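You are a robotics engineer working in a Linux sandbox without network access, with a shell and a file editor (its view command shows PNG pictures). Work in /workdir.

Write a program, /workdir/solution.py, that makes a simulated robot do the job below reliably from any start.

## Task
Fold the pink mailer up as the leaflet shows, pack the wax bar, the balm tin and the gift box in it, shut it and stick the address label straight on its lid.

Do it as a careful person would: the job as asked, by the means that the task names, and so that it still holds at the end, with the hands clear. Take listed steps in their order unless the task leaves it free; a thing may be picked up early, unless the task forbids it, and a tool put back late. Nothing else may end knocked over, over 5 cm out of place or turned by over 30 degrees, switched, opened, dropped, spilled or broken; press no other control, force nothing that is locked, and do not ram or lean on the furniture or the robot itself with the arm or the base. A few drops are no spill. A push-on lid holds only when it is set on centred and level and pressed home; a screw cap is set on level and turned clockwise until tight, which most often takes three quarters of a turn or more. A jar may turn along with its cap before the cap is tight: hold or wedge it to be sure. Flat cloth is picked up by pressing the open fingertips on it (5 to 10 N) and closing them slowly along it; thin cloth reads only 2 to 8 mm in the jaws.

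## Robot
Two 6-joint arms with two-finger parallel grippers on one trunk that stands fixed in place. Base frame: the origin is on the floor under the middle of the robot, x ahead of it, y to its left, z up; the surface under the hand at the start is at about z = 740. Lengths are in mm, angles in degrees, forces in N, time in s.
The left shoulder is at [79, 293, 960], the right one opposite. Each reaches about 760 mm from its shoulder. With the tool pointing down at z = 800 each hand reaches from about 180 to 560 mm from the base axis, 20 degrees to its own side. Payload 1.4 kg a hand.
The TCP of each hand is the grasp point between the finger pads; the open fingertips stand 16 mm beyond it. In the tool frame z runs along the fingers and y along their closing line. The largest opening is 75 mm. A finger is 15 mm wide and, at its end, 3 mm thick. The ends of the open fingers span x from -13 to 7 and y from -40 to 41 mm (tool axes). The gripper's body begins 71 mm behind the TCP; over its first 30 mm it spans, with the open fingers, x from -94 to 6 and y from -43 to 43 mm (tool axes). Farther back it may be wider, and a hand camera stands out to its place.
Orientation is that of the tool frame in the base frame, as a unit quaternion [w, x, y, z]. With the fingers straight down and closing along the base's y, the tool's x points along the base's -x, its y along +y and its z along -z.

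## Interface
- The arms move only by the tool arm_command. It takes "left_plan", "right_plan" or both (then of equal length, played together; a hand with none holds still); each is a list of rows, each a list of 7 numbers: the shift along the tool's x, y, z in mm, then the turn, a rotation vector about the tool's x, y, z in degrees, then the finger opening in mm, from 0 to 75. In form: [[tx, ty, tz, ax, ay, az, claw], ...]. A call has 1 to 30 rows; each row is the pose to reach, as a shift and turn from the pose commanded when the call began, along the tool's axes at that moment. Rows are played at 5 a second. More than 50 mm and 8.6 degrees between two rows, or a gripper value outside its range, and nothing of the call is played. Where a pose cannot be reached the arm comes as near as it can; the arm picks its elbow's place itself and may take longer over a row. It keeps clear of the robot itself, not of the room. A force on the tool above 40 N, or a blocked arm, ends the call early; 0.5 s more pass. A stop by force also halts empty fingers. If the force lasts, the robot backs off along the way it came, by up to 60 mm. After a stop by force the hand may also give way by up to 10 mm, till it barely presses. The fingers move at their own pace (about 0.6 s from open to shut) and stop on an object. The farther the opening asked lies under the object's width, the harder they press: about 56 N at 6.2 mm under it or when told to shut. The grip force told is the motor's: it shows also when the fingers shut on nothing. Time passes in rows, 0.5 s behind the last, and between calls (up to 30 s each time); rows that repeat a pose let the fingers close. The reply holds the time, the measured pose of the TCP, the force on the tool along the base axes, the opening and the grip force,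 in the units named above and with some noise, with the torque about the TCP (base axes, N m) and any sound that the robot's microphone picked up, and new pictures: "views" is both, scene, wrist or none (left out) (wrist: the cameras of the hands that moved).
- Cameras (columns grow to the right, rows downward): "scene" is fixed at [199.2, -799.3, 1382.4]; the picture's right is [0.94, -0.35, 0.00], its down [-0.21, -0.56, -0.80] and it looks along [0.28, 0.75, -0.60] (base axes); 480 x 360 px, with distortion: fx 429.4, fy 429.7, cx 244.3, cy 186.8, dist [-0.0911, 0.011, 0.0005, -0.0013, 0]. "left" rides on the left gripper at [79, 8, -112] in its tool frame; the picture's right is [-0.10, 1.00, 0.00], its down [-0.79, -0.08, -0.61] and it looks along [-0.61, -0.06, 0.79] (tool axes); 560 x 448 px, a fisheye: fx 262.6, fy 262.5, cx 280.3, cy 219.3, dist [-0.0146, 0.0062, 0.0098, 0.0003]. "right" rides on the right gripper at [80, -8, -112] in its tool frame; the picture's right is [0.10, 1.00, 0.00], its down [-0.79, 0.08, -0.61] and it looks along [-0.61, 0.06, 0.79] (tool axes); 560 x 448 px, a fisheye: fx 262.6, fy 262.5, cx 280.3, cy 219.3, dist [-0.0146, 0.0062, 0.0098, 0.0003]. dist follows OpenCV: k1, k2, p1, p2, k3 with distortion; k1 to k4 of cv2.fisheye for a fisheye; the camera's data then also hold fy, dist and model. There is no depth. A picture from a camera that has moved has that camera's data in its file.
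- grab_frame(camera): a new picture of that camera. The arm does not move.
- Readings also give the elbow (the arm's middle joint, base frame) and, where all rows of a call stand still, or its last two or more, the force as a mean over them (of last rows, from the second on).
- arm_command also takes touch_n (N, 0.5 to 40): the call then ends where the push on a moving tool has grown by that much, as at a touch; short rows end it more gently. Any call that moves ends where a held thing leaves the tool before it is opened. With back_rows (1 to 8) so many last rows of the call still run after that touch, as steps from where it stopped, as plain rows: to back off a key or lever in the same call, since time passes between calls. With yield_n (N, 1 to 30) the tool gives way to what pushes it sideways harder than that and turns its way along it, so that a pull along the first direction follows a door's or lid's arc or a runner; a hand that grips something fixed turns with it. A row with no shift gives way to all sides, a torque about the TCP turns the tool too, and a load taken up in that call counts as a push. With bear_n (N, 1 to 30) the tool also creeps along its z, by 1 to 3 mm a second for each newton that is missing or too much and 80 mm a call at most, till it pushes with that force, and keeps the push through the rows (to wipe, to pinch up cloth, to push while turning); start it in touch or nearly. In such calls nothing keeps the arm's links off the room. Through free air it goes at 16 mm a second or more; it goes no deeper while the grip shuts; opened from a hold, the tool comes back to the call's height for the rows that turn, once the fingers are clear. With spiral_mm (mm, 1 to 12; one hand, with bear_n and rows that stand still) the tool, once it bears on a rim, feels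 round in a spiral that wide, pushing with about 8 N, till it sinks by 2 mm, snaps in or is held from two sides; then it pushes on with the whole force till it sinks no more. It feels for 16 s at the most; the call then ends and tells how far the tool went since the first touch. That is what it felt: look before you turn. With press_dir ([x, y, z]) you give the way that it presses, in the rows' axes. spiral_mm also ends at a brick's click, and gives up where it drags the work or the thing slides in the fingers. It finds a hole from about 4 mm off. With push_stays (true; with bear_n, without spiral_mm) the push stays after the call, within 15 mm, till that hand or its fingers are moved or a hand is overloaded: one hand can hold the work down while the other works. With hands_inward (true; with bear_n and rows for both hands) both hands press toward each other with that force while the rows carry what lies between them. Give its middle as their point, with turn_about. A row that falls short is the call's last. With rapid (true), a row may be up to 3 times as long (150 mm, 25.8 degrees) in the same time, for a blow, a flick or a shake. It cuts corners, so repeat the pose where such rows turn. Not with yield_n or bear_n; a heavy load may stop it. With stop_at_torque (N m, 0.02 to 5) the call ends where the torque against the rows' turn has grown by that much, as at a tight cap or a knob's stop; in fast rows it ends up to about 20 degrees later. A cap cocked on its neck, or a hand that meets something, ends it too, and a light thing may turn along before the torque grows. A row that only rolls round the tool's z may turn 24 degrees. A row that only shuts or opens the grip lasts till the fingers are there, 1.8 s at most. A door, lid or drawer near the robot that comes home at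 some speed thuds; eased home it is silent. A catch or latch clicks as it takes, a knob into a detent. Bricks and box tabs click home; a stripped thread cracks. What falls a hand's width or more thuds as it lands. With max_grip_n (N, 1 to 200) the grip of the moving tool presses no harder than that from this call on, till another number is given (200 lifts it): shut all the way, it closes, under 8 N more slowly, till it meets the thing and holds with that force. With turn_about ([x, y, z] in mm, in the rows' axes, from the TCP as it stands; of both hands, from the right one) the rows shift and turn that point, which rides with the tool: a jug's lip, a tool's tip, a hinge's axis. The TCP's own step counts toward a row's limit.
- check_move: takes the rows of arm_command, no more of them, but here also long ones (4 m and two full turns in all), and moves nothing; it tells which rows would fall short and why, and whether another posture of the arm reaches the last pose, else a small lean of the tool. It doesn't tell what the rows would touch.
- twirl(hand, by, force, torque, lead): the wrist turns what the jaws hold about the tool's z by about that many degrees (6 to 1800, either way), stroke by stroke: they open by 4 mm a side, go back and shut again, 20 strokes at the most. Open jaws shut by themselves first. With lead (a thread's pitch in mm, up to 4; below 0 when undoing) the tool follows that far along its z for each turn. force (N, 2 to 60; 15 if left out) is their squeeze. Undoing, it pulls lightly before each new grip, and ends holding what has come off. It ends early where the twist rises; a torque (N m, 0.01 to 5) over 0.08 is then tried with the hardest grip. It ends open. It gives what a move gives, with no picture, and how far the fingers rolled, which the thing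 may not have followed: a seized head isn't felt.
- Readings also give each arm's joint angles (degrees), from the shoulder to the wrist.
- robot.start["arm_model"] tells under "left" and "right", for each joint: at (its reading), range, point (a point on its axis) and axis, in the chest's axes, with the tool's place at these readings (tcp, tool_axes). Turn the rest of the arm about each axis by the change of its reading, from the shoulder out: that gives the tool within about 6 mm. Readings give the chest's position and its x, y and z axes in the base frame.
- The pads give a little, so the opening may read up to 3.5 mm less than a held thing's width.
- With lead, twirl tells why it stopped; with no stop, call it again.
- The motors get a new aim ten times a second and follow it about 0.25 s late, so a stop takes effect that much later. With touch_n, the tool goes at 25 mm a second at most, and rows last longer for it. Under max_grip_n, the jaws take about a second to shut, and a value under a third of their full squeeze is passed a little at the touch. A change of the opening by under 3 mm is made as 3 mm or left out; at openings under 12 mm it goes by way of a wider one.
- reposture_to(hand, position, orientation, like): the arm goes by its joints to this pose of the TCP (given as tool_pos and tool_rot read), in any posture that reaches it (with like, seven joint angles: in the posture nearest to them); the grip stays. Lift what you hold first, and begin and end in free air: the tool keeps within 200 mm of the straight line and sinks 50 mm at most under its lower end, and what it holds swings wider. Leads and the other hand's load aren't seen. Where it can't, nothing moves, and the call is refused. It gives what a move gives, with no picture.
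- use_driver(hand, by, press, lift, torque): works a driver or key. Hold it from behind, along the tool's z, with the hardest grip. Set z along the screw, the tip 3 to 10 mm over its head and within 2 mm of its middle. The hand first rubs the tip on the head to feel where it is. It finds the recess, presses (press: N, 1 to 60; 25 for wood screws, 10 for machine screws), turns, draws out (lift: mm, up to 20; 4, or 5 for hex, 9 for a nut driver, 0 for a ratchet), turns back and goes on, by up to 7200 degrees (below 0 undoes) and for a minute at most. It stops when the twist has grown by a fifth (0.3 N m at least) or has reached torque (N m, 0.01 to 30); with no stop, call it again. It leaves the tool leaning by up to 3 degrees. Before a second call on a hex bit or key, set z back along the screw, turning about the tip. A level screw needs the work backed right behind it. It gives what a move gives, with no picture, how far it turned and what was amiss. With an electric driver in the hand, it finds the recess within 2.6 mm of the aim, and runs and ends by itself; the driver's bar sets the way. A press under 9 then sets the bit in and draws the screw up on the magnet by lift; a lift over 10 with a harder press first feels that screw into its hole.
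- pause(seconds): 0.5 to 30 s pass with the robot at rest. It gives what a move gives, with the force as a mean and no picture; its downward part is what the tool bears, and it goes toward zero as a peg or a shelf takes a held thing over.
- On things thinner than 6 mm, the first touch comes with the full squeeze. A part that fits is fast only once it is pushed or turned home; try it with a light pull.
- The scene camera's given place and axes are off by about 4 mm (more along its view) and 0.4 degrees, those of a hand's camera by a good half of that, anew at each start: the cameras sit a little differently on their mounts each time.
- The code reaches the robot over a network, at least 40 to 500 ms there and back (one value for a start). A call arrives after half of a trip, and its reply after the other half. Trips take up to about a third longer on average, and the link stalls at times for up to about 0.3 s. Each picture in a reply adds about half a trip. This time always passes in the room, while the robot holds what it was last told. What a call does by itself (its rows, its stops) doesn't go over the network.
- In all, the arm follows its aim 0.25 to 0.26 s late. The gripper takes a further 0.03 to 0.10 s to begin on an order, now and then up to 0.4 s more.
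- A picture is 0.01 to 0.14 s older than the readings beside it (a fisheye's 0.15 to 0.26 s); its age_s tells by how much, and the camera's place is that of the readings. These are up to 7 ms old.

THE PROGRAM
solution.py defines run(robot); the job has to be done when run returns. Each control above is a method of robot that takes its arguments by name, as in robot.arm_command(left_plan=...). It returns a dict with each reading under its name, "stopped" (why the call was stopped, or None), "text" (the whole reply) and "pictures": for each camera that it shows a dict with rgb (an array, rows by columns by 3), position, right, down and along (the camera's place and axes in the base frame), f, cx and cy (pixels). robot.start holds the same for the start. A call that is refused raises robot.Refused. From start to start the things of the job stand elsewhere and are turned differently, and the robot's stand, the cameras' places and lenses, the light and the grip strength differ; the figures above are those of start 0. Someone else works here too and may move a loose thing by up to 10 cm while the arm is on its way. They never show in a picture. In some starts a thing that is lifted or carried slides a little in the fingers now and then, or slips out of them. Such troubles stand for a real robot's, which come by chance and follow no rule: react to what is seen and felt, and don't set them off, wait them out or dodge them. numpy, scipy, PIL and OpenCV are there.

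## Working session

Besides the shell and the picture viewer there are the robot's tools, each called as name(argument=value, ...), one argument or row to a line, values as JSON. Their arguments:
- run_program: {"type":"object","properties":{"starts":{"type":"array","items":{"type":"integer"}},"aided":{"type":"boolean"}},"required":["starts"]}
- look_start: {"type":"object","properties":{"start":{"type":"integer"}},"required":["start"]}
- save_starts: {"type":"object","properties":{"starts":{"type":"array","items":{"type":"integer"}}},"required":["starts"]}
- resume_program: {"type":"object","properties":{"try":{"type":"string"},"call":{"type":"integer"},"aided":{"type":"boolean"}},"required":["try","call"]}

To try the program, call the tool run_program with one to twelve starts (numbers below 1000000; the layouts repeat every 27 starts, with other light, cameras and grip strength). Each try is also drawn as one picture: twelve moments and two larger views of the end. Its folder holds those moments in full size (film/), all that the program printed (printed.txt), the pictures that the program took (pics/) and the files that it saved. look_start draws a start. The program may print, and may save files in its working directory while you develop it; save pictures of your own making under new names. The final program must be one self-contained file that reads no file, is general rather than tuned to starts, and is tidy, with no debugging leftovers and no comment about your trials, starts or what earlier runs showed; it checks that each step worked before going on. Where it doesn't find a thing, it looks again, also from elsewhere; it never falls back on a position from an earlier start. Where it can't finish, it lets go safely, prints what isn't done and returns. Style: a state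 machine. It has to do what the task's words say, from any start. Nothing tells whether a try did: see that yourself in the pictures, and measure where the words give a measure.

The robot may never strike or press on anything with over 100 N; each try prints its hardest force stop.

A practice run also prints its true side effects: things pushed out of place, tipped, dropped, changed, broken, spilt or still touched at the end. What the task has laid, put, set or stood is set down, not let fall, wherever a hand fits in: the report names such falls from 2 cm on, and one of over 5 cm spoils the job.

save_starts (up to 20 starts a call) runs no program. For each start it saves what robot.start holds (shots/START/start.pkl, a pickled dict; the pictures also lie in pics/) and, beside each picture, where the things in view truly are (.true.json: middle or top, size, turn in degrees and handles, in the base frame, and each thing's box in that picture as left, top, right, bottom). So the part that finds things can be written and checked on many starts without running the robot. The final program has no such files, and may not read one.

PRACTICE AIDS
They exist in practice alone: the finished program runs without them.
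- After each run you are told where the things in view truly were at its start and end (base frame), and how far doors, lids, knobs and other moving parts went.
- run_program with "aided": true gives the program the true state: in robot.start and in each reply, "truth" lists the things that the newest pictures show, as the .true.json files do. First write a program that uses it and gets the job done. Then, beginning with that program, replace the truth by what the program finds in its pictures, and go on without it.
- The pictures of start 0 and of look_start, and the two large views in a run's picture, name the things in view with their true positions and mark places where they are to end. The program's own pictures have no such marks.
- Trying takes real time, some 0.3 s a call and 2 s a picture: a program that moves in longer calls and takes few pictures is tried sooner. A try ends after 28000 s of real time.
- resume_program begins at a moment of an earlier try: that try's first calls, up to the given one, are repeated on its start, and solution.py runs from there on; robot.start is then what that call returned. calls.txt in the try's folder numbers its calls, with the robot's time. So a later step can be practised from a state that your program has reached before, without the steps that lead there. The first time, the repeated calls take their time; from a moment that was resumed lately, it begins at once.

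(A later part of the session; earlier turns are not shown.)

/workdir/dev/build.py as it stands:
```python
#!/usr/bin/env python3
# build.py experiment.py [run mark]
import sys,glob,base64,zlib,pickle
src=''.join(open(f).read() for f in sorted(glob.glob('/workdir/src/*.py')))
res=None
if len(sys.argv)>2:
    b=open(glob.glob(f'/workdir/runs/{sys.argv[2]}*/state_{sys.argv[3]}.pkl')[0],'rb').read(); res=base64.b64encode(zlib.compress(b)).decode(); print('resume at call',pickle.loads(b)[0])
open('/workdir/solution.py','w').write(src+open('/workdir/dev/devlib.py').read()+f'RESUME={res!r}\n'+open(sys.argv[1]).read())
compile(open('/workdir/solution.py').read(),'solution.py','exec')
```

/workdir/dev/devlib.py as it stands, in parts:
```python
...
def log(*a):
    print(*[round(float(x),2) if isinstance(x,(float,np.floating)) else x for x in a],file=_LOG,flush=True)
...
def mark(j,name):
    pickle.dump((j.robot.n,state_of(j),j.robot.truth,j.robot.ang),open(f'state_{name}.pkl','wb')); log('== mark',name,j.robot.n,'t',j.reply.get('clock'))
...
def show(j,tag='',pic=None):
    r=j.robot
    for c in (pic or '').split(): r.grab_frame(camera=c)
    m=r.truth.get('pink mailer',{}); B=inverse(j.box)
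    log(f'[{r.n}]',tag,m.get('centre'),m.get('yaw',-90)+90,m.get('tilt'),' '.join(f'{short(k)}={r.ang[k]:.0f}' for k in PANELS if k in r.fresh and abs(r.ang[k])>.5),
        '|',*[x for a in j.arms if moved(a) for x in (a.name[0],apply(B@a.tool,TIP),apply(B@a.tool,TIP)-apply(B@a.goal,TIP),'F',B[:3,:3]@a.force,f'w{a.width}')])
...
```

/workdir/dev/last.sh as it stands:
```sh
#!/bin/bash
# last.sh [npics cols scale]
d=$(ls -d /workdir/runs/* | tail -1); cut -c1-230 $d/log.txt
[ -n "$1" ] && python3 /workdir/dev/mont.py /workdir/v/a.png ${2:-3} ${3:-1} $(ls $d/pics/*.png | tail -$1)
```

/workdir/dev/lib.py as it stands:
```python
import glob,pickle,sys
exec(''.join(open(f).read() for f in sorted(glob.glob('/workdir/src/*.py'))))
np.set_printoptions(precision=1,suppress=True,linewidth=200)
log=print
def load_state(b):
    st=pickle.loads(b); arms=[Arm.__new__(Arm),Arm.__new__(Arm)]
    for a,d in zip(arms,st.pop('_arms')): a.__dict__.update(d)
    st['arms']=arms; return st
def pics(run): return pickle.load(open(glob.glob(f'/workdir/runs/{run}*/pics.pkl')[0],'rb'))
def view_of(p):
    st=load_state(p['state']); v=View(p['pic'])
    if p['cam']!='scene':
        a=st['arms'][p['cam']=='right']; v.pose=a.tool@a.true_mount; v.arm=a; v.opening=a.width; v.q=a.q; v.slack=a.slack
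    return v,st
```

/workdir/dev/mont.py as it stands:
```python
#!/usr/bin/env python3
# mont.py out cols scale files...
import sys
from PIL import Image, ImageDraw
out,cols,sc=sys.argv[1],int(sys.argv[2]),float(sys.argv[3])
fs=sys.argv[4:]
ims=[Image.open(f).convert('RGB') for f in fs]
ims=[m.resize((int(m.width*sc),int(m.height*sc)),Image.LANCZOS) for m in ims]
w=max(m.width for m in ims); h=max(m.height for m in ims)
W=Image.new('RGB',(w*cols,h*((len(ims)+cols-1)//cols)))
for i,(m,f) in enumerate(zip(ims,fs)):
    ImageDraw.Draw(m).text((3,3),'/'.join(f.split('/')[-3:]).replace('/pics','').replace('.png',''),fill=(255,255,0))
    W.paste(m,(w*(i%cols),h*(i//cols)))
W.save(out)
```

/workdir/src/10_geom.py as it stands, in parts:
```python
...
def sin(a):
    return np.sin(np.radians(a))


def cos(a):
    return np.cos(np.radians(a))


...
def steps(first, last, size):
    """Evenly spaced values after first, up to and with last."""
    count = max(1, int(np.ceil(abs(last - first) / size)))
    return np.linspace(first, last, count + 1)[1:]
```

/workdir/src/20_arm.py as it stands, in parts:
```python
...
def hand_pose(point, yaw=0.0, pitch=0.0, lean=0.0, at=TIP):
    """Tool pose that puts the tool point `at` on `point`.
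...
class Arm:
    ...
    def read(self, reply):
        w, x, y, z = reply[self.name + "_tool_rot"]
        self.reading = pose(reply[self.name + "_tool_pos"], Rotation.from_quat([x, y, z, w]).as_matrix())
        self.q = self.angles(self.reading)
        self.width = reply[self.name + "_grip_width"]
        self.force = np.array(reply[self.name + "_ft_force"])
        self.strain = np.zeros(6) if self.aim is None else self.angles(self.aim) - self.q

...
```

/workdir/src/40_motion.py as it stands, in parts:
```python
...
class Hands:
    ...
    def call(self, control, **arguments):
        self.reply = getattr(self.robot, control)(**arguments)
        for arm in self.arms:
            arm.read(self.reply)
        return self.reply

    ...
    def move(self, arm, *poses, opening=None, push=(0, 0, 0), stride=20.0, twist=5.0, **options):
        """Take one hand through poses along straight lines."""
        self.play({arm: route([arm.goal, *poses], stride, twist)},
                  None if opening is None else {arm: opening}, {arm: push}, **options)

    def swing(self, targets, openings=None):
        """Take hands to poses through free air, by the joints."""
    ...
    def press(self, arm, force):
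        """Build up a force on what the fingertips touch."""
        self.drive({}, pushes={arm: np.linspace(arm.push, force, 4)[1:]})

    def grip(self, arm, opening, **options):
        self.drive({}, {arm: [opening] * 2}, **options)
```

resume_program(
  try="006_start13",
  call=39,
  aided=true,
)

```text
start 13: the program ran to its end; ended at 143 s after 32 calls; force stops 0; side effects: order box is still touched; picture: runs/011_start13/film.png
truly, at the start (base frame, mm): pink mailer middle [380.0, -39.0, 741.0], turned -100.0 degrees; wax bar middle [434.0, 320.0, 753.0], turned -90.0 degrees; pink mailer inside top [384.0, -39.0, 743.0], turned -100.0 degrees; balm tin middle [346.0, 315.0, 753.0], turned -79.0 degrees; gift box middle [522.0, 325.0, 753.0], turned -83.0 degrees; address label middle [439.0, -390.0, 815.0], turned -100.0 degrees; pink mailer left inner wall middle [415.0, 155.0, 741.0], turned to 0.0 degrees (shut 90.0, open 0.0); pink mailer left wall top middle [409.0, 121.0, 741.0], turned to 0.0 degrees (shut 90.0, open 0.0); pink mailer left front ear middle [315.0, 90.0, 741.0], turned to -0.0 degrees (shut 90.0, open 0.0); order tray middle [434.0, 320.0, 744.0], turned -87.0 degrees; pink mailer left outer wall middle [403.0, 85.0, 741.0], turned to -0.0 degrees (shut 90.0, open 0.0); label feeder middle [476.0, -396.0, 777.0], turned -100.0 degrees; pink mailer left back ear middle [487.0, 59.0, 741.0], turned to 0.0 degrees (shut 90.0, open 0.0); pink mailer right inner wall middle [345.0, -233.0, 741.0], turned to 0.0 degrees (shut 90.0, open 0.0); pink mailer front wall middle [293.0, -23.0, 741.0], turned to 0.0 degrees (shut 90.0, open 0.0); pink mailer right wall top middle [351.0, -198.0, 741.0], turned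 to 0.0 degrees (shut 90.0, open 0.0)
truly, at the end (base frame, mm): pink mailer middle [383.0, -39.0, 741.0], turned -100.0 degrees; wax bar middle [434.0, 320.0, 753.0], turned -90.0 degrees; pink mailer inside top [386.0, -40.0, 743.0], turned -100.0 degrees; balm tin middle [346.0, 315.0, 753.0], turned -79.0 degrees; gift box middle [522.0, 325.0, 753.0], turned -83.0 degrees; address label middle [439.0, -390.0, 815.0], turned -100.0 degrees; pink mailer left outer wall middle [405.0, 85.0, 742.0], turned to 0.0 degrees (shut 90.0, open 0.0); pink mailer left wall top middle [411.0, 120.0, 742.0], turned to -0.0 degrees (shut 90.0, open 0.0); pink mailer left back ear middle [489.0, 58.0, 742.0], turned to 0.0 degrees (shut 90.0, open 0.0); pink mailer left front ear middle [316.0, 89.0, 742.0], turned to 0.0 degrees (shut 90.0, open 0.0); pink mailer left inner wall middle [417.0, 155.0, 742.0], turned to -0.0 degrees (shut 90.0, open 0.0); pink mailer back wall middle [470.0, -55.0, 741.0], turned to 0.0 degrees (shut 90.0, open 0.0); pink mailer front wall middle [295.0, -24.0, 742.0], turned to 0.0 degrees (shut 90.0, open 0.0); pink mailer right inner wall middle [348.0, -234.0, 742.0], turned to 0.0 degrees (shut 90.0, open 0.0); pink mailer right wall top middle [354.0, -199.0, 742.0], turned to -0.0 degrees (shut 90.0, open 0.0); pink mailer right outer wall middle [361.0, -164.0, 742.0], turned to 0.0 degrees (shut 90.0, open 0.0)
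truly, parts that move: pink mailer left inner wall turns from 90 (shut) to 0 (open) degrees: 0 at the start, 0 to 0 on the way, -0 at the end; pink mailer left wall top turns from 90 (shut) to 0 (open) degrees: 0 at the start, 0 to 0 on the way, -0 at the end; pink mailer left front ear turns from 90 (shut) to 0 (open) degrees: -0 at the start, -0 to -0 on the way, 0 at the end; pink mailer left outer wall turns from 90 (shut) to 0 (open) degrees: -0 at the start, -0 to -0 on the way, 0 at the end; pink mailer left back ear turns from 90 (shut) to 0 (open) degrees: 0 at the start, 0 to 0 on the way, 0 at the end; pink mailer right inner wall turns from 90 (shut) to 0 (open) degrees: 0 at the start, 0 to 0 on the way, 0 at the end; pink mailer front wall turns from 90 (shut) to 0 (open) degrees: 0 at the start, 0 to 0 on the way, 0 at the end; pink mailer right wall top turns from 90 (shut) to 0 (open) degrees: 0 at the start, 0 to 0 on the way, -0 at the end
```

```bash
cd /workdir && dev/last.sh 4 4 0.7
```

```text
== mark hold 42 t 92.2
[47] pushed [382.0, -40.0, 742.0] -10.0 0  | l [ 2.  74.9  0. ] [-3.  -0.1  0. ] F [ 1.5  1.  15.4] w69.3 r [-79.6 -77.2  15. ] [ 6.4 -5.2  4.1] F [-6.  -0.7 -4. ] w74.3
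[48] 1 [382.0, -40.0, 741.0] -10.0 0  | r [-76.7 -78.6  16. ] [ 7.3 -6.6  3. ] F [-7.9 -0.6 -4.6] w74.1
[49] 3 [382.0, -40.0, 741.0] -10.0 0  | r [-76.6 -78.6  16.1] [ 7.3 -6.6  0.9] F [-6.9 -0.6 -5.6] w74.1
[50] 5 [382.0, -40.0, 741.0] -10.0 0  |
[51] 8 [382.0, -40.0, 741.0] -10.0 0  | r [-76.7 -78.8  16.4] [ 6.6 -6.8 -4.3] F [-5.6  1.2 -5.8] w74.3
[52] 12 [382.0, -40.0, 741.0] -10.0 0  | r [-76.5 -79.8  17.1] [ 6.  -7.8 -7.9] F [-4.7  0.8 -6.7] w74.3
[53] 16 [382.0, -40.0, 741.0] -10.0 0  | r [-76.2 -84.9  23.3] [  5.3 -12.9  -6. ] F [-5.4  0.2 -5.3] w74.3
[54] 25 [382.0, -40.0, 741.0] -10.0 0  | r [-56.2 -72.4  42.5] [21.8 -0.4  4. ] F [ 0.4  0.5 -1. ] w75.0
[60] pushed [383.0, -39.0, 741.0] -10.0 0  | r [  -1.1 -192.3   20.4] [0.9 2.  3.5] F [-0.6 -3.   3.5] w75.0
[61] 4 [383.0, -39.0, 741.0] -10.0 0  | r [  -2.3 -179.9   32.3] [-0.3 13.1  5.2] F [ 0.1 -1.1 -1.1] w75.0
[62] 8 [383.0, -39.0, 741.0] -10.0 0  | r [  -4.1 -179.6   41.3] [-2.  12.4  4.9] F [ 0.5 -0.6 -1.7] w75.0
[63] 12 [383.0, -39.0, 741.0] -10.0 0  | r [  -3.9 -178.4   49.7] [-1.9 12.   4.2] F [-0.4 -0.8 -1.8] w75.0
[64] 16 [383.0, -39.0, 741.0] -10.0 0  | r [  -3.8 -176.4   58. ] [-1.8 11.7  3.5] F [ 0.7 -0.2 -1.2] w75.0
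[65] 20 [383.0, -39.0, 741.0] -10.0 0  | r [  -3.5 -174.9   66.6] [-1.5 10.4  3.2] F [-0.6  0.5 -1. ] w75.0
[66] 25 [383.0, -39.0, 741.0] -10.0 0  | r [  -3.  -170.6   76.1] [-1.  10.3  2. ] F [ 0.9 -0.7 -1.2] w75.0
[67] 30 [383.0, -39.0, 741.0] -10.0 0  | r [  -3.3 -166.4   85. ] [-1.3  9.1  0.6] F [-0.9 -0.3 -1.3] w75.0
[68] 40 [383.0, -39.0, 741.0] -10.0 0  | r [  -4.  -156.3  101.9] [-2.   5.9 -1.5] F [-0.1 -0.5 -0.9] w75.0
[69]  [383.0, -39.0, 741.0] -10.0 0  |
[71] off [383.0, -39.0, 741.0] -10.0 0  | r [  -3.7 -189.1  126.9] [-1.7  1.5 -0.2] F [-0.4  1.6 -0.5] w75.0
real 97.11 cpu 0.81 pics 4
```

```bash
cd /workdir && python3 - <<'E'
exec(open('/workdir/dev/lib.py').read())
P=pics('011'); Q=pics('007')
for p in P[:2]: print(p['fresh'],p['ang'],p['truth']['pink mailer'])
ims=[cv2.resize(p['pic']['rgb'][130:270,x:x+140],None,fx=4,fy=4,interpolation=cv2.INTER_CUBIC) for p,x in ((P[0],270),(P[1],140),(Q[3],280))]
cv2.imwrite('v/a.png',(255*(np.hstack(ims)/255)**.6)[...,::-1])
E
```

```text
['left outer', 'right front ear', 'front', 'left top', 'left back ear', 'left front ear', 'right outer', 'left inner', 'back', 'right top'] {'left inner': -0.0, 'left top': -0.0, 'left front ear': 0.0, 'left outer': 0.0, 'left back ear': 0.0, 'right inner': 0.0, 'front': -0.0, 'right top': 0.0, 'right front ear': 0.0, 'right outer': -0.0, 'right back ear': 0.0, 'back': 0.0, 'left wing': 0.0, 'lid': 0.0, 'tuck': -0.0, 'right wing': 0.0} {'name': 'pink mailer', 'centre': [382.0, -40.0, 742.0], 'size': [186.0, 113.0, 3.0], 'yaw': -100.0, 'tilt': 0, 'foot_top_z': [740.0, 743.0]}
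['right inner', 'left outer', 'right top', 'left top', 'right outer', 'left back ear', 'left front ear', 'left inner', 'back', 'front'] {'left inner': -0.0, 'left top': -0.0, 'left front ear': 0.0, 'left outer': 0.0, 'left back ear': 0.0, 'right inner': 0.0, 'front': 0.0, 'right top': -0.0, 'right front ear': 0.0, 'right outer': 0.0, 'right back ear': 0.0, 'back': 0.0, 'left wing': 0.0, 'lid': 0.0, 'tuck': -0.0, 'right wing': 0.0} {'name': 'pink mailer', 'centre': [383.0, -39.0, 741.0], 'size': [186.0, 113.0, 3.0], 'yaw': -100.0, 'tilt': 0, 'foot_top_z': [740.0, 743.0]}[ WARN:0@0.456] global loadsave.cpp:1063 imwrite_ Unsupported depth image for selected encoder is fallbacked to CV_8U.
```

View /workdir/v/a.png

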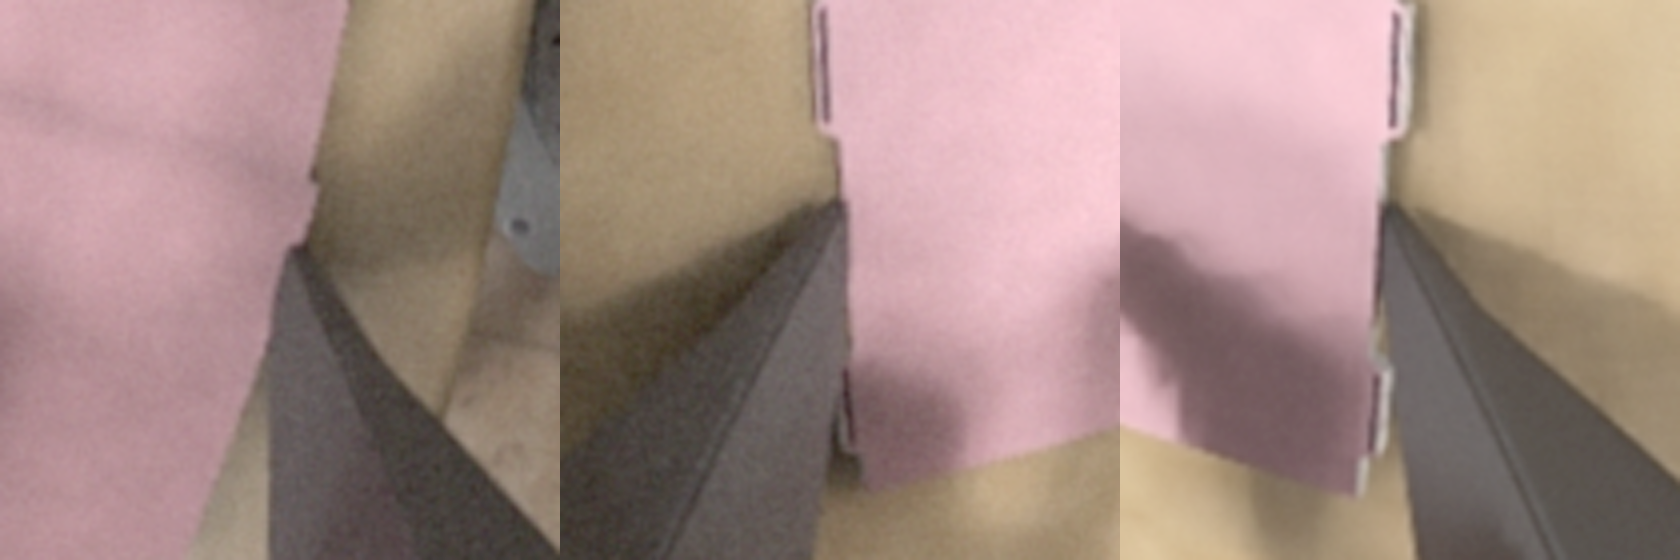

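```bash
cd /workdir && cat > exp/e5.py <<'E'
Job=Base
def experiment(j):
    L,R=j.arms
    B=j.box; H=lambda *a,**k:B@hand_pose(*a,**k); V=lambda *v:B[:3,:3]@v
    j.swing({L:H((5,80,30),-90,30)},{R:24,L:70}); j.move(L,H((5,80,0),-90,30)); j.press(L,-12*Z); mark(j,'hold')
    P=lambda a,r,lean=-8,z=0:H((-56.5-r*cos(a),-75,r*sin(a)+z),90,0,lean,at=(1,12,15))
    j.swing({R:P(0,75,z=25)}); j.move(R,P(0,75,z=-1),stride=10); j.move(R,P(0,65,z=-1),push=V(1,0,0),stride=4); j.press(R,V(5,0,-1)); show(j,'pushed','right')
    for a in (3,6,10,15,20,30,40,50): j.move(R,P(a,63),push=V(5*cos(a),0,-5*sin(a)),stride=3); show(j,a)
    j.move(R,P(50,90)); show(j,'off','right'); j.move(R,P(60,120))
    P=lambda a,r,lean=-8,z=0:H((0,-93.3-r*cos(a),r*sin(a)+z),0,0,-lean,at=(1,-12,15))
    j.swing({R:P(0,145,z=25)}); j.move(R,P(0,145,z=-1),stride=10); j.move(R,P(0,134,z=-1),push=V(0,1,0),stride=4); j.press(R,V(0,4,-1)); show(j,'pushed','right')
    for a in (2,4,8,12,16,20,25,30,40): j.move(R,P(a,132),push=V(0,4*cos(a),-4*sin(a)),stride=4); show(j,a)
    show(j,'','right')
    j.move(R,P(40,170)); show(j,'off','right')
E
python3 dev/build.py exp/e5.py 006 cal
```

```text
resume at call 39
```

resume_program(
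  try="006_start13",
  call=39,
  aided=true,
)

```text
start 13: the program ran to its end; ended at 151 s after 36 calls; force stops 0; side effects: order box is still touched; picture: runs/012_start13/film.png
truly, at the start (base frame, mm): pink mailer middle [380.0, -39.0, 741.0], turned -100.0 degrees; wax bar middle [434.0, 320.0, 753.0], turned -90.0 degrees; pink mailer inside top [384.0, -39.0, 743.0], turned -100.0 degrees; balm tin middle [346.0, 315.0, 753.0], turned -79.0 degrees; gift box middle [522.0, 325.0, 753.0], turned -83.0 degrees; address label middle [439.0, -390.0, 815.0], turned -100.0 degrees; pink mailer left inner wall middle [415.0, 155.0, 741.0], turned to 0.0 degrees (shut 90.0, open 0.0); pink mailer left wall top middle [409.0, 121.0, 741.0], turned to 0.0 degrees (shut 90.0, open 0.0); pink mailer left front ear middle [315.0, 90.0, 741.0], turned to -0.0 degrees (shut 90.0, open 0.0); order tray middle [434.0, 320.0, 744.0], turned -87.0 degrees; pink mailer left outer wall middle [403.0, 85.0, 741.0], turned to -0.0 degrees (shut 90.0, open 0.0); label feeder middle [476.0, -396.0, 777.0], turned -100.0 degrees; pink mailer left back ear middle [487.0, 59.0, 741.0], turned to 0.0 degrees (shut 90.0, open 0.0); pink mailer right inner wall middle [345.0, -233.0, 741.0], turned to 0.0 degrees (shut 90.0, open 0.0); pink mailer front wall middle [293.0, -23.0, 741.0], turned to 0.0 degrees (shut 90.0, open 0.0); pink mailer right wall top middle [351.0, -198.0, 741.0], turned to 0.0 degrees (shut 90.0, open 0.0)
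truly, at the end (base frame, mm): pink mailer middle [385.0, -41.0, 741.0], turned -99.0 degrees; wax bar middle [434.0, 320.0, 753.0], turned -90.0 degrees; pink mailer inside top [389.0, -41.0, 743.0], turned -99.0 degrees; balm tin middle [346.0, 315.0, 753.0], turned -79.0 degrees; gift box middle [522.0, 325.0, 753.0], turned -83.0 degrees; address label middle [439.0, -390.0, 815.0], turned -100.0 degrees; pink mailer left outer wall middle [404.0, 84.0, 742.0], turned to 0.1 degrees (shut 90.0, open 0.0); pink mailer left wall top middle [410.0, 119.0, 742.0], turned to -0.0 degrees (shut 90.0, open 0.0); pink mailer left back ear middle [489.0, 59.0, 742.0], turned to 0.0 degrees (shut 90.0, open 0.0); pink mailer left front ear middle [316.0, 87.0, 742.0], turned to -0.0 degrees (shut 90.0, open 0.0); pink mailer left inner wall middle [415.0, 154.0, 742.0], turned to -0.0 degrees (shut 90.0, open 0.0); pink mailer back wall middle [473.0, -54.0, 742.0], turned to 0.0 degrees (shut 90.0, open 0.0); pink mailer front wall middle [297.0, -27.0, 742.0], turned to 1.2 degrees (shut 90.0, open 0.0); pink mailer right inner wall middle [354.0, -235.0, 742.0], turned to 0.1 degrees (shut 90.0, open 0.0); pink mailer right wall top middle [359.0, -200.0, 742.0], turned to -0.1 degrees (shut 90.0, open 0.0); pink mailer right outer wall middle [365.0, -165.0, 742.0], turned to 0.6 degrees (shut 90.0, open 0.0)
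truly, parts that move: pink mailer left inner wall turns from 90 (shut) to 0 (open) degrees: 0 at the start, 0 to 0 on the way, -0 at the end; pink mailer left wall top turns from 90 (shut) to 0 (open) degrees: 0 at the start, 0 to 0 on the way, -0 at the end; pink mailer left front ear turns from 90 (shut) to 0 (open) degrees: -0 at the start, -0 to -0 on the way, -0 at the end; pink mailer left outer wall turns from 90 (shut) to 0 (open) degrees: -0 at the start, -0 to 0.1 on the way, 0.1 at the end; pink mailer left back ear turns from 90 (shut) to 0 (open) degrees: 0 at the start, 0 to 0 on the way, 0 at the end; pink mailer right inner wall turns from 90 (shut) to 0 (open) degrees: 0 at the start, 0 to 9.7 on the way, 0.1 at the end; pink mailer front wall turns from 90 (shut) to 0 (open) degrees: 0 at the start, 0 to 1.8 on the way, 1.2 at the end; pink mailer right wall top turns from 90 (shut) to 0 (open) degrees: 0 at the start, -0.1 to 10.3 on the way, -0.1 at the end
```

```bash
cd /workdir && dev/last.sh 4 4 0.7
```

```text
== mark hold 42 t 94.1
[47] pushed [381.0, -39.0, 741.0] -10.0 0  | l [ 1.9 79.9  0.1] [-3.1 -0.1  0.1] F [ 0.8 -0.5 15.7] w69.9 r [-105.2  -77.2    0.2] [ 4.3 -0.2  0.5] F [-4.2 -2.   0.6] w24.4
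[48] 3 [382.0, -40.0, 742.0] -10.0 0 front=2 | r [-104.   -77.7    2.3] [ 3.4 -0.7 -1.7] F [-3.5 -0.8 -1.6] w24.4
[49] 6 [386.0, -42.0, 741.0] -8.0 0 front=1 | r [-83.9 -71.2  12.1] [23.2  5.8  4.8] F [-0.4  0.  -0.8] w23.9
[50] 10 [386.0, -42.0, 741.0] -8.0 0 front=1 | r [-82.9 -70.6  15.1] [23.6  6.3  3.5] F [ 0.5 -0.  -1.1] w23.9
[51] 15 [386.0, -42.0, 741.0] -8.0 0 front=1 | r [-83.4 -70.7  19.5] [21.9  6.3  2.5] F [-0.4 -0.1 -1. ] w23.9
[52] 20 [386.0, -42.0, 741.0] -8.0 0 front=1 | r [-82.9 -70.6  23.7] [20.7  6.4  1.5] F [-0.5  0.5 -1.1] w23.9
[53] 30 [386.0, -42.0, 741.0] -8.0 0 front=1 | r [-80.1 -71.8  32.5] [18.9  5.2  0.3] F [-0.2  0.5 -1.5] w23.9
[54] 40 [386.0, -42.0, 741.0] -8.0 0 front=1 | r [-77.5 -72.6  40.3] [15.2  4.4 -0.9] F [-0.9  0.7 -0.4] w23.9
[55] 50 [386.0, -42.0, 741.0] -8.0 0 front=1 | r [-72.8 -75.4  45.9] [12.1  1.6 -3.1] F [-0.5  0.2 -0.9] w23.9
[57] off [386.0, -42.0, 741.0] -8.0 0 front=1 | r [-101.7  -77.2   70.1] [ 0.6 -0.2  0.4] F [-0.   0.2 -0.8] w23.9
[63] pushed [386.0, -42.0, 741.0] -8.0 0 front=1 | r [  -0.8 -218.    -0.1] [ 1.2 -2.7  0.3] F [-0.4 -6.3  4.4] w24.6
[64] 2 [385.0, -41.0, 742.0] -9.0 0 front=1 RO=2 | l [ 3.4 81.  -0.5] [-1.6  1.  -0.5] F [-2.9  1.1 18.3] w69.7 r [  -5.8 -216.9    3.9] [-3.8 -3.7 -1.4] F [-0.1 -5.5 -1.4] w24.6
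[65] 4 [385.0, -41.0, 741.0] -9.0 0 front=1 RO=2 RT=1 RI=1 | r [  -6.3 -217.     8.3] [-4.3 -4.  -1.5] F [ 0.5 -4.4 -1.7] w24.6
[66] 8 [385.0, -41.0, 741.0] -9.0 0 front=1 RO=3 RT=4 RI=4 | r [  -6.7 -216.1   16.7] [-4.6 -4.1 -2.4] F [-0.3 -4.9 -0.6] w24.6
[67] 12 [385.0, -41.0, 741.0] -9.0 0 front=1 RO=5 RT=7 RI=6 | r [  -6.7 -214.    27. ] [-4.7 -3.6 -1.1] F [-0.7 -3.6 -0.8] w24.6
[68] 16 [385.0, -41.0, 741.0] -9.0 0 front=1 RO=6 RT=9 RI=8 | r [  -6.9 -212.    34.9] [-4.9 -3.8 -2.1] F [ 0.2 -4.4 -0.2] w24.4
[69] 20 [385.0, -40.0, 741.0] -9.0 0 front=1 RO=9 RT=10 RI=10 | r [  -6.9 -208.8   43.4] [-4.9 -3.5 -2.5] F [ 0.3 -4.3 -0.2] w24.4
[70] 25 [385.0, -40.0, 741.0] -9.0 0 front=1 RO=1 | r [  -2.6 -190.5   56. ] [-0.6 10.4 -0.5] F [ 0.   0.4 -1.5] w23.9
[71] 30 [385.0, -40.0, 741.0] -9.0 0 front=1 RO=1 | r [   2.7 -186.3   64.5] [ 4.7  9.2 -2.2] F [ 0.5 -0.8 -0.4] w23.9
[72] 40 [385.0, -40.0, 741.0] -9.0 0 front=1 RO=1 | r [   0.4 -172.1   83.3] [ 2.4 10.3 -2.2] F [ 0.  -0.1 -1.4] w23.9
[73]  [385.0, -40.0, 741.0] -9.0 0 front=1 RO=1 |
[75] off [385.0, -41.0, 741.0] -9.0 0 front=1 RO=1 | r [  -3.5 -212.2  109.3] [-1.5 -0.7 -0.6] F [-0.2  0.8 -0.6] w23.9
real 96.76 cpu 0.73 pics 5
```

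```bash
cd /workdir && cat > exp/e5.py <<'E'
Job=Base
def experiment(j):
    L,R=j.arms
    B=j.box; H=lambda *a,**k:B@hand_pose(*a,**k); V=lambda *v:B[:3,:3]@v
    P=lambda y,z,lean=5:H((0,-y,z),0,0,lean,at=(1,-15,16))
    for rep in range(3):
        j.swing({R:P(237,20)},{R:30})
        for k in range(rep+1):
            j.move(R,P(236,-1),stride=10); j.move(R,P(227,-1),push=V(0,1,0),stride=4); j.press(R,V(0,4,-1)); show(j,'pushed','right' if rep==0 else '')
            j.move(R,P(226,12),push=V(0,4,0),stride=4); show(j,'up')
            if k<rep: j.move(R,P(228,4),stride=4); j.move(R,P(236,4)); show(j,'left')
        for y,z,l in ((225,20,25),(223,27,45),(221,33,60),(219,38,72)):
            j.move(R,P(y,z,l),push=V(0,4,-.5),stride=4); show(j,l)
        show(j,'','right')
        if j.robot.ang['right outer']>3: mark(j,'under'); break
        j.move(R,P(237,60,30))
E
python3 dev/build.py exp/e5.py 012 hold
```

```text
resume at call 42
```

resume_program(
  try="012_start13",
  call=42,
  aided=true,
)

```text
start 13: the program ran to its end; ended at 193 s after 52 calls; force stops 0; side effects: order box is still touched; picture: runs/013_start13/film.png
truly, at the start (base frame, mm): pink mailer middle [380.0, -39.0, 741.0], turned -100.0 degrees; wax bar middle [434.0, 320.0, 753.0], turned -90.0 degrees; pink mailer inside top [384.0, -39.0, 743.0], turned -100.0 degrees; balm tin middle [346.0, 315.0, 753.0], turned -79.0 degrees; gift box middle [522.0, 325.0, 753.0], turned -83.0 degrees; address label middle [439.0, -390.0, 815.0], turned -100.0 degrees; pink mailer left inner wall middle [415.0, 155.0, 741.0], turned to 0.0 degrees (shut 90.0, open 0.0); pink mailer left wall top middle [409.0, 121.0, 741.0], turned to 0.0 degrees (shut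 90.0, open 0.0); pink mailer left front ear middle [315.0, 90.0, 741.0], turned to -0.0 degrees (shut 90.0, open 0.0); order tray middle [434.0, 320.0, 744.0], turned -87.0 degrees; pink mailer left outer wall middle [403.0, 85.0, 741.0], turned to -0.0 degrees (shut 90.0, open 0.0); label feeder middle [476.0, -396.0, 777.0], turned -100.0 degrees; pink mailer left back ear middle [487.0, 59.0, 741.0], turned to 0.0 degrees (shut 90.0, open 0.0); pink mailer right inner wall middle [345.0, -233.0, 741.0], turned to 0.0 degrees (shut 90.0, open 0.0); pink mailer front wall middle [293.0, -23.0, 741.0], turned to 0.0 degrees (shut 90.0, open 0.0); pink mailer right wall top middle [351.0, -198.0, 741.0], turned to 0.0 degrees (shut 90.0, open 0.0)
truly, at the end (base frame, mm): pink mailer middle [381.0, -39.0, 741.0], turned -100.0 degrees; wax bar middle [434.0, 320.0, 753.0], turned -90.0 degrees; pink mailer inside top [385.0, -40.0, 743.0], turned -100.0 degrees; balm tin middle [346.0, 315.0, 753.0], turned -79.0 degrees; gift box middle [522.0, 325.0, 753.0], turned -83.0 degrees; address label middle [439.0, -390.0, 815.0], turned -100.0 degrees; pink mailer left outer wall middle [404.0, 85.0, 742.0], turned to 0.0 degrees (shut 90.0, open 0.0); pink mailer left wall top middle [411.0, 120.0, 742.0], turned to -0.0 degrees (shut 90.0, open 0.0); pink mailer right inner wall middle [345.0, -233.0, 742.0], turned to 0.7 degrees (shut 90.0, open 0.0); pink mailer left back ear middle [488.0, 58.0, 742.0], turned to 0.0 degrees (shut 90.0, open 0.0); pink mailer left front ear middle [316.0, 90.0, 742.0], turned to 0.0 degrees (shut 90.0, open 0.0); pink mailer right wall top middle [352.0, -199.0, 742.0], turned to 0.5 degrees (shut 90.0, open 0.0); pink mailer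 left inner wall middle [417.0, 154.0, 742.0], turned to -0.0 degrees (shut 90.0, open 0.0); pink mailer back wall middle [469.0, -56.0, 742.0], turned to 0.0 degrees (shut 90.0, open 0.0); pink mailer front wall middle [294.0, -23.0, 742.0], turned to 0.0 degrees (shut 90.0, open 0.0); pink mailer right outer wall middle [358.0, -163.0, 742.0], turned to 0.0 degrees (shut 90.0, open 0.0)
truly, parts that move: pink mailer left inner wall turns from 90 (shut) to 0 (open) degrees: 0 at the start, 0 to 0 on the way, -0 at the end; pink mailer left wall top turns from 90 (shut) to 0 (open) degrees: 0 at the start, 0 to 0 on the way, -0 at the end; pink mailer left front ear turns from 90 (shut) to 0 (open) degrees: -0 at the start, -0 to -0 on the way, 0 at the end; pink mailer left outer wall turns from 90 (shut) to 0 (open) degrees: -0 at the start, -0 to -0 on the way, 0 at the end; pink mailer left back ear turns from 90 (shut) to 0 (open) degrees: 0 at the start, 0 to 0 on the way, 0 at the end; pink mailer right inner wall turns from 90 (shut) to 0 (open) degrees: 0 at the start, 0 to 3.6 on the way, 0.7 at the end; pink mailer front wall turns from 90 (shut) to 0 (open) degrees: 0 at the start, 0 to 0 on the way, 0 at the end; pink mailer right wall top turns from 90 (shut) to 0 (open) degrees: 0 at the start, 0 to 4 on the way, 0.5 at the end
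```

```bash
cd /workdir && dev/last.sh 2 2 1; sed -n '38,44p' runs/012_start13/calls.txt
```

```text
[47] pushed [381.0, -39.0, 741.0] -11.0 0  | l [ 1.8 80.2  0.1] [-3.2  0.2  0.1] F [ 0.   0.5 16.5] w69.9 r [  -2.1 -210.2    0. ] [-0.1  1.8 -0.3] F [-2.3 -6.1  1.7] w30.4
[48] up [381.0, -39.0, 741.0] -11.0 0 RO=3 RT=3 RI=3 | r [  -2.5 -209.5   13.5] [-0.5  1.6  0.2] F [ 0.2 -4.8 -0.7] w30.4
[49] 25 [381.0, -39.0, 741.0] -11.0 0 RO=5 RT=4 RI=4 | r [  -2.5 -209.    26.1] [-0.5  2.4 -0.2] F [-0.3 -1.1  0.7] w30.2
[50] 45 [381.0, -39.0, 741.0] -11.0 0 RI=1 | r [  -5.2 -203.4   42.8] [-3.2  9.   5.2] F [-1.6  0.4  1. ] w30.0
[51] 60 [381.0, -39.0, 741.0] -11.0 0 RI=1 | r [  -5.2 -199.9   66.4] [-3.2 13.6 20.4] F [-3.9  1.7  7.9] w30.0
  ! 52 the right forearm leant on something, up to 30 N
[52] 72 [381.0, -39.0, 741.0] -11.0 0 RI=1 | r [  -0.1 -201.4   89.8] [ 1.9 12.9 37.5] F [-1.8  3.5  5.8] w30.0
[53]  [381.0, -39.0, 741.0] -11.0 0 RI=1 |
  ! 54 the right forearm leant on something, up to 29 N
[58] pushed [381.0, -39.0, 741.0] -11.0 0  | r [  -2.  -210.3   -0.2] [-0.   1.7 -0.5] F [-2.  -4.7  1.5] w30.4
[59] up [381.0, -39.0, 741.0] -11.0 0 RO=3 RT=3 RI=3 | r [  -2.5 -209.7   14. ] [-0.5  1.4  0.6] F [ 0.9 -4.9 -1.5] w30.4
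[61] left [381.0, -39.0, 741.0] -11.0 0 RT=1 RI=1 | r [  -0.5 -222.8    5.3] [ 1.5 -1.8 -0. ] F [ 1.2 -0.3 -0.8] w30.0
[64] pushed [381.0, -39.0, 741.0] -11.0 0  | r [  -3.3 -210.2   -0.1] [-1.3  1.9 -0.4] F [-1.5 -4.8  3.1] w30.4
[65] up [381.0, -39.0, 741.0] -11.0 0 RO=3 RT=2 RI=2 | r [  -3.5 -209.6   12.6] [-1.5  1.4 -0.7] F [ 0.1 -4.6 -1.5] w30.4
[66] 25 [381.0, -39.0, 741.0] -11.0 0 RO=5 RT=4 RI=3 | r [  -3.3 -209.5   26.2] [-1.3  1.9 -0.1] F [-0.8 -1.5  1.1] w30.2
[67] 45 [381.0, -39.0, 741.0] -10.0 0 RI=1 | r [  -5.5 -203.5   43.8] [-3.5  8.9  6.2] F [-1.4  0.6  0.8] w30.0
[68] 60 [381.0, -39.0, 741.0] -10.0 0 RI=1 | r [  -4.8 -200.3   65.5] [-2.8 13.2 19.5] F [-3.3  2.6  8.2] w30.0
  ! 69 the right forearm leant on something, up to 29 N
[69] 72 [381.0, -39.0, 741.0] -10.0 0 RI=1 | r [   0.5 -201.6   88.9] [ 2.5 12.7 36.7] F [-1.   2.7  5.4] w30.0
[70]  [381.0, -39.0, 741.0] -10.0 0 RI=1 |
  ! 71 the right forearm leant on something, up to 29 N
[75] pushed [381.0, -39.0, 741.0] -10.0 0  | r [  -3.8 -210.2   -0.1] [-1.8  1.8 -0.5] F [-1.6 -5.   2.7] w30.4
[76] up [381.0, -39.0, 741.0] -10.0 0 RO=3 RT=3 RI=2 | r [  -4.1 -209.7   13.1] [-2.1  1.3 -0.2] F [ 0.8 -5.2 -1.3] w30.4
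[78] left [381.0, -39.0, 741.0] -10.0 0 RT=1 RI=1 | r [   0.3 -221.3    5.2] [ 2.3 -0.2 -0.1] F [ 0.5  0.6 -1.5] w30.0
[81] pushed [381.0, -39.0, 741.0] -10.0 0  | r [  -2.1 -210.3    0.4] [-0.1  1.8  0.1] F [-1.  -3.8  2.9] w30.4
[82] up [381.0, -39.0, 741.0] -10.0 0 RO=3 RT=2 RI=2 | r [  -2.4 -209.7   12.7] [-0.4  1.4 -0.6] F [-0.7 -4.4 -1.5] w30.4
[84] left [381.0, -39.0, 741.0] -10.0 0 RT=1 RI=1 | r [  -0.5 -222.2    5.6] [ 1.5 -1.2  0.3] F [ 1.5  0.6 -0.9] w30.0
[87] pushed [381.0, -39.0, 741.0] -10.0 0  | r [  -1.3 -210.1    0.3] [ 0.7  2.  -0. ] F [-0.1 -5.3  0.8] w30.4
[88] up [381.0, -39.0, 741.0] -10.0 0 RO=3 RT=3 RI=3 | r [  -1.6 -209.4   13.5] [0.4 1.7 0.2] F [-0.7 -4.3 -1.8] w30.4
[89] 25 [381.0, -39.0, 741.0] -10.0 0 RO=6 RT=4 RI=4 | r [  -1.8 -209.3   27.1] [0.2 2.1 0.8] F [ 0.1 -1.9  1.5] w30.2
[90] 45 [381.0, -39.0, 741.0] -10.0 0 RI=1 | r [  -3.9 -202.8   43.5] [-1.9  9.6  5.9] F [-1.6  0.4  0.9] w30.0
[91] 60 [381.0, -39.0, 741.0] -10.0 0 RI=1 | r [  -4.7 -200.    65.9] [-2.7 13.5 19.9] F [-4.2  2.4  7.6] w30.0
  ! 92 the right forearm leant on something, up to 29 N
[92] 72 [381.0, -39.0, 741.0] -10.0 0 RI=1 | r [   0.3 -201.4   90.1] [ 2.3 13.  37.8] F [-2.   2.8  5.1] w30.0
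[93]  [381.0, -39.0, 741.0] -10.0 0 RI=1 |
  ! 94 the right forearm leant on something, up to 29 N
real 153.86 cpu 0.86 pics 4
38 78.1 s arm_command
39 84.2 s arm_command
40 90.7 s arm_command
41 92.7 s arm_command
42 94.1 s arm_command
43 99.8 s arm_command
44 101.7 s arm_command
```

```bash
cd /workdir && cat > exp/e5.py <<'E'
Job=Base
def experiment(j):
    L,R=j.arms
    B=j.box; H=lambda *a,**k:B@hand_pose(*a,**k); V=lambda *v:B[:3,:3]@v
    j.swing({R:H((0,-30,30),90,20)},{R:70}); j.move(R,H((0,-30,0),90,20)); j.press(R,-12*Z); mark(j,'hold')
    P=lambda y,z,yaw=-8,pitch=0,lean=-5,at=(-5,20,16):H((5,y,z),yaw,pitch,lean,at=at)
    j.swing({L:P(237,20)},{L:40})
    j.move(L,P(236,-1),stride=10); j.move(L,P(227,-1),push=V(0,-1,0),stride=4); j.press(L,V(0,-4,-1)); show(j,'pushed','left')
    for a in ((226,10),(225,18,-8,30),(225,18,8,30),(224,22,8,30,-25),(222,30,8,30,-45)):
        j.move(L,P(*a),push=V(0,-4,0),stride=4); show(j,a)
    show(j,'','left right')
    for a in ((217,45,8,20,-45),(210,60,8,10,-45),(195,80,8,0,-45)):
        j.move(L,P(*a),push=V(0,-3,-1.5),stride=4); show(j,a)
    show(j,'','left right'); mark(j,'under')
E
python3 dev/build.py exp/e5.py 006 cal
```

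```text
resume at call 39
```

resume_program(
  try="006_start13",
  call=39,
  aided=true,
)

```text
start 13: the program ran to its end; ended at 124 s after 20 calls; force stops 0; side effects: order box is still touched; order box left inner is still touched; picture: runs/014_start13/film.png
truly, at the start (base frame, mm): pink mailer middle [380.0, -39.0, 741.0], turned -100.0 degrees; wax bar middle [434.0, 320.0, 753.0], turned -90.0 degrees; pink mailer inside top [384.0, -39.0, 743.0], turned -100.0 degrees; balm tin middle [346.0, 315.0, 753.0], turned -79.0 degrees; gift box middle [522.0, 325.0, 753.0], turned -83.0 degrees; address label middle [439.0, -390.0, 815.0], turned -100.0 degrees; pink mailer left inner wall middle [415.0, 155.0, 741.0], turned to 0.0 degrees (shut 90.0, open 0.0); pink mailer left wall top middle [409.0, 121.0, 741.0], turned to 0.0 degrees (shut 90.0, open 0.0); pink mailer left front ear middle [315.0, 90.0, 741.0], turned to -0.0 degrees (shut 90.0, open 0.0); order tray middle [434.0, 320.0, 744.0], turned -87.0 degrees; pink mailer left outer wall middle [403.0, 85.0, 741.0], turned to -0.0 degrees (shut 90.0, open 0.0); label feeder middle [476.0, -396.0, 777.0], turned -100.0 degrees; pink mailer left back ear middle [487.0, 59.0, 741.0], turned to 0.0 degrees (shut 90.0, open 0.0); pink mailer right inner wall middle [345.0, -233.0, 741.0], turned to 0.0 degrees (shut 90.0, open 0.0); pink mailer front wall middle [293.0, -23.0, 741.0], turned to 0.0 degrees (shut 90.0, open 0.0); pink mailer right wall top middle [351.0, -198.0, 741.0], turned to 0.0 degrees (shut 90.0, open 0.0)
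truly, at the end (base frame, mm): pink mailer middle [380.0, -39.0, 741.0], turned -100.0 degrees; wax bar middle [434.0, 320.0, 753.0], turned -90.0 degrees; pink mailer inside top [384.0, -39.0, 743.0], turned -100.0 degrees; balm tin middle [346.0, 315.0, 753.0], turned -79.0 degrees; gift box middle [522.0, 325.0, 753.0], turned -83.0 degrees; address label middle [439.0, -390.0, 815.0], turned -100.0 degrees; pink mailer left inner wall middle [412.0, 135.0, 801.0], turned to 8.5 degrees (shut 90.0, open 0.0); pink mailer left wall top middle [408.0, 112.0, 776.0], turned to 9.4 degrees (shut 90.0, open 0.0); pink mailer right outer wall middle [358.0, -163.0, 741.0], turned to 0.0 degrees (shut 90.0, open 0.0); pink mailer front wall middle [293.0, -23.0, 741.0], turned to 0.0 degrees (shut 90.0, open 0.0); pink mailer back wall middle [468.0, -55.0, 741.0], turned to 0.0 degrees (shut 90.0, open 0.0); pink mailer left outer wall middle [402.0, 81.0, 758.0], turned to 29.4 degrees (shut 90.0, open 0.0); pink mailer right front ear middle [274.0, -136.0, 742.0], turned to 0.0 degrees (shut 90.0, open 0.0); pink mailer right back ear middle [446.0, -167.0, 742.0], turned to 0.0 degrees (shut 90.0, open 0.0); pink mailer right wall top middle [351.0, -198.0, 741.0], turned to -0.0 degrees (shut 90.0, open 0.0); pink mailer left front ear middle [315.0, 90.0, 742.0], turned to 0.0 degrees (shut 90.0, open 0.0)
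truly, parts that move: pink mailer left inner wall turns from 90 (shut) to 0 (open) degrees: 0 at the start, 0 to 9.1 on the way, 8.5 at the end; pink mailer left wall top turns from 90 (shut) to 0 (open) degrees: 0 at the start, 0 to 10 on the way, 9.4 at the end; pink mailer left front ear turns from 90 (shut) to 0 (open) degrees: -0 at the start, -0 to -0 on the way, 0 at the end; pink mailer left outer wall turns from 90 (shut) to 0 (open) degrees: -0 at the start, -0 to 29.4 on the way, 29.4 at the end; pink mailer left back ear turns from 90 (shut) to 0 (open) degrees: 0 at the start, 0 to 0 on the way, 0 at the end; pink mailer right inner wall turns from 90 (shut) to 0 (open) degrees: 0 at the start, 0 to 0 on the way, -0 at the end; pink mailer front wall turns from 90 (shut) to 0 (open) degrees: 0 at the start, 0 to 0 on the way, 0 at the end; pink mailer right wall top turns from 90 (shut) to 0 (open) degrees: 0 at the start, 0 to 0 on the way, -0 at the end
```

```bash
cd /workdir && dev/last.sh 4 4 0.8
```

```text
== mark hold 42 t 92.2
[47] pushed [380.0, -39.0, 741.0] -10.0 0  | l [ -6.9 206.9   0.6] [-1.2 -1.4 -0.2] F [-3.2  4.4  2.3] w40.3 r [ -2.5 -31.8   0.6] [-2.5 -1.9  0.6] F [-0.5  0.2 16.4] w69.9
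[48] (226, 10) [380.0, -39.0, 741.0] -10.0 0 LO=3 LT=2 LI=2 | l [ -7.2 206.4  13.6] [-1.5 -1.   1.8] F [ 0.1  3.9 -0.8] w40.3
[49] (225, 18, -8, 30) [380.0, -39.0, 741.0] -10.0 0 LO=5 LT=4 LI=4 | l [ -6.6 205.2  16.1] [-1.1 -1.2  0.5] F [ 0.7  4.8 -1. ] w40.3
[50] (225, 18, 8, 30) [380.0, -39.0, 741.0] -10.0 0 LO=4 LT=5 LI=4 | l [ -0.8 204.2  14.7] [-0.8  0.  -0.8] F [-1.1  4.5  1.6] w40.3
[51] (224, 22, 8, 30, -25) [380.0, -39.0, 741.0] -10.0 0 LO=6 LT=5 LI=4 | l [ -4.5 204.2  24.9] [-1.  -0.3 -0.4] F [0.2 2.5 1.4] w40.3
[52] (222, 30, 8, 30, -45) [380.0, -39.0, 741.0] -10.0 0 LO=9 LT=6 LI=6 | l [-10.2 202.5  38.9] [-3.3 -3.6  0.6] F [-0.6  0.5  0.8] w40.1
[54]  [380.0, -39.0, 741.0] -10.0 0 LO=9 LT=6 LI=6 |
[55] (217, 45, 8, 20, -45) [380.0, -39.0, 741.0] -10.0 0 LO=13 LT=8 LI=7 | l [ -9.  199.1  51.4] [-3.7 -2.2 -4.2] F [-0.5  1.3 -0.8] w40.1
[56] (210, 60, 8, 10, -45) [380.0, -39.0, 741.0] -10.0 0 LO=17 LT=10 LI=9 | l [ -7.6 192.4  67.7] [-4.3 -2.1 -4.9] F [-1.9  1.6  0.3] w40.1
[57] (195, 80, 8, 0, -45) [380.0, -39.0, 741.0] -10.0 0 LO=29 LT=10 LI=9 | l [ -3.8 177.1  88.3] [-2.8 -2.8 -5.9] F [-2.8 -0.6 -0.8] w40.1
[59]  [380.0, -39.0, 741.0] -10.0 0 LO=29 LT=10 LI=9 |
== mark under 59 t 122.8
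real 58.47 cpu 0.48 pics 5
```

```bash
cd /workdir && cat > exp/e5.py <<'E'
Job=Base
def experiment(j):
    L,R=j.arms
    B=j.box; H=lambda *a,**k:B@hand_pose(*a,**k); V=lambda *v:B[:3,:3]@v
    P=lambda a,r,lean=-45,at=(0,20,16):H((5,93.3+r*cos(a),r*sin(a)),0,0,lean,at=at)
    j.move(L,P(45,126),P(48,112),stride=5); show(j,'slid','left')
    j.move(L,P(30,112),P(15,115),P(5,115),stride=8); show(j,'down','left')
    j.move(L,P(5,150),stride=8); show(j,'out'); j.grip(L,0)
    Q=lambda a,r:P(a,r,-45,(0,0,16))
    j.move(L,Q(2,150),Q(3,110),Q(20,90),Q(35,70),Q(50,50),stride=8); last=50; show(j,50)
    for top in (70,90,110,125):
        j.move(L,*[Q(a,50) for a in steps(last,top,10)],stride=6); show(j,f'to {top}'); log(L.strain)
        last=top-45; j.move(L,*[Q(a,50) for a in steps(top,last,10)],stride=6); show(j,f'back {last}','left')
    for i in range(2): j.call('pause',seconds=15); show(j,'wait')
E
python3 dev/build.py exp/e5.py 014 under
```

```text
resume at call 59
```

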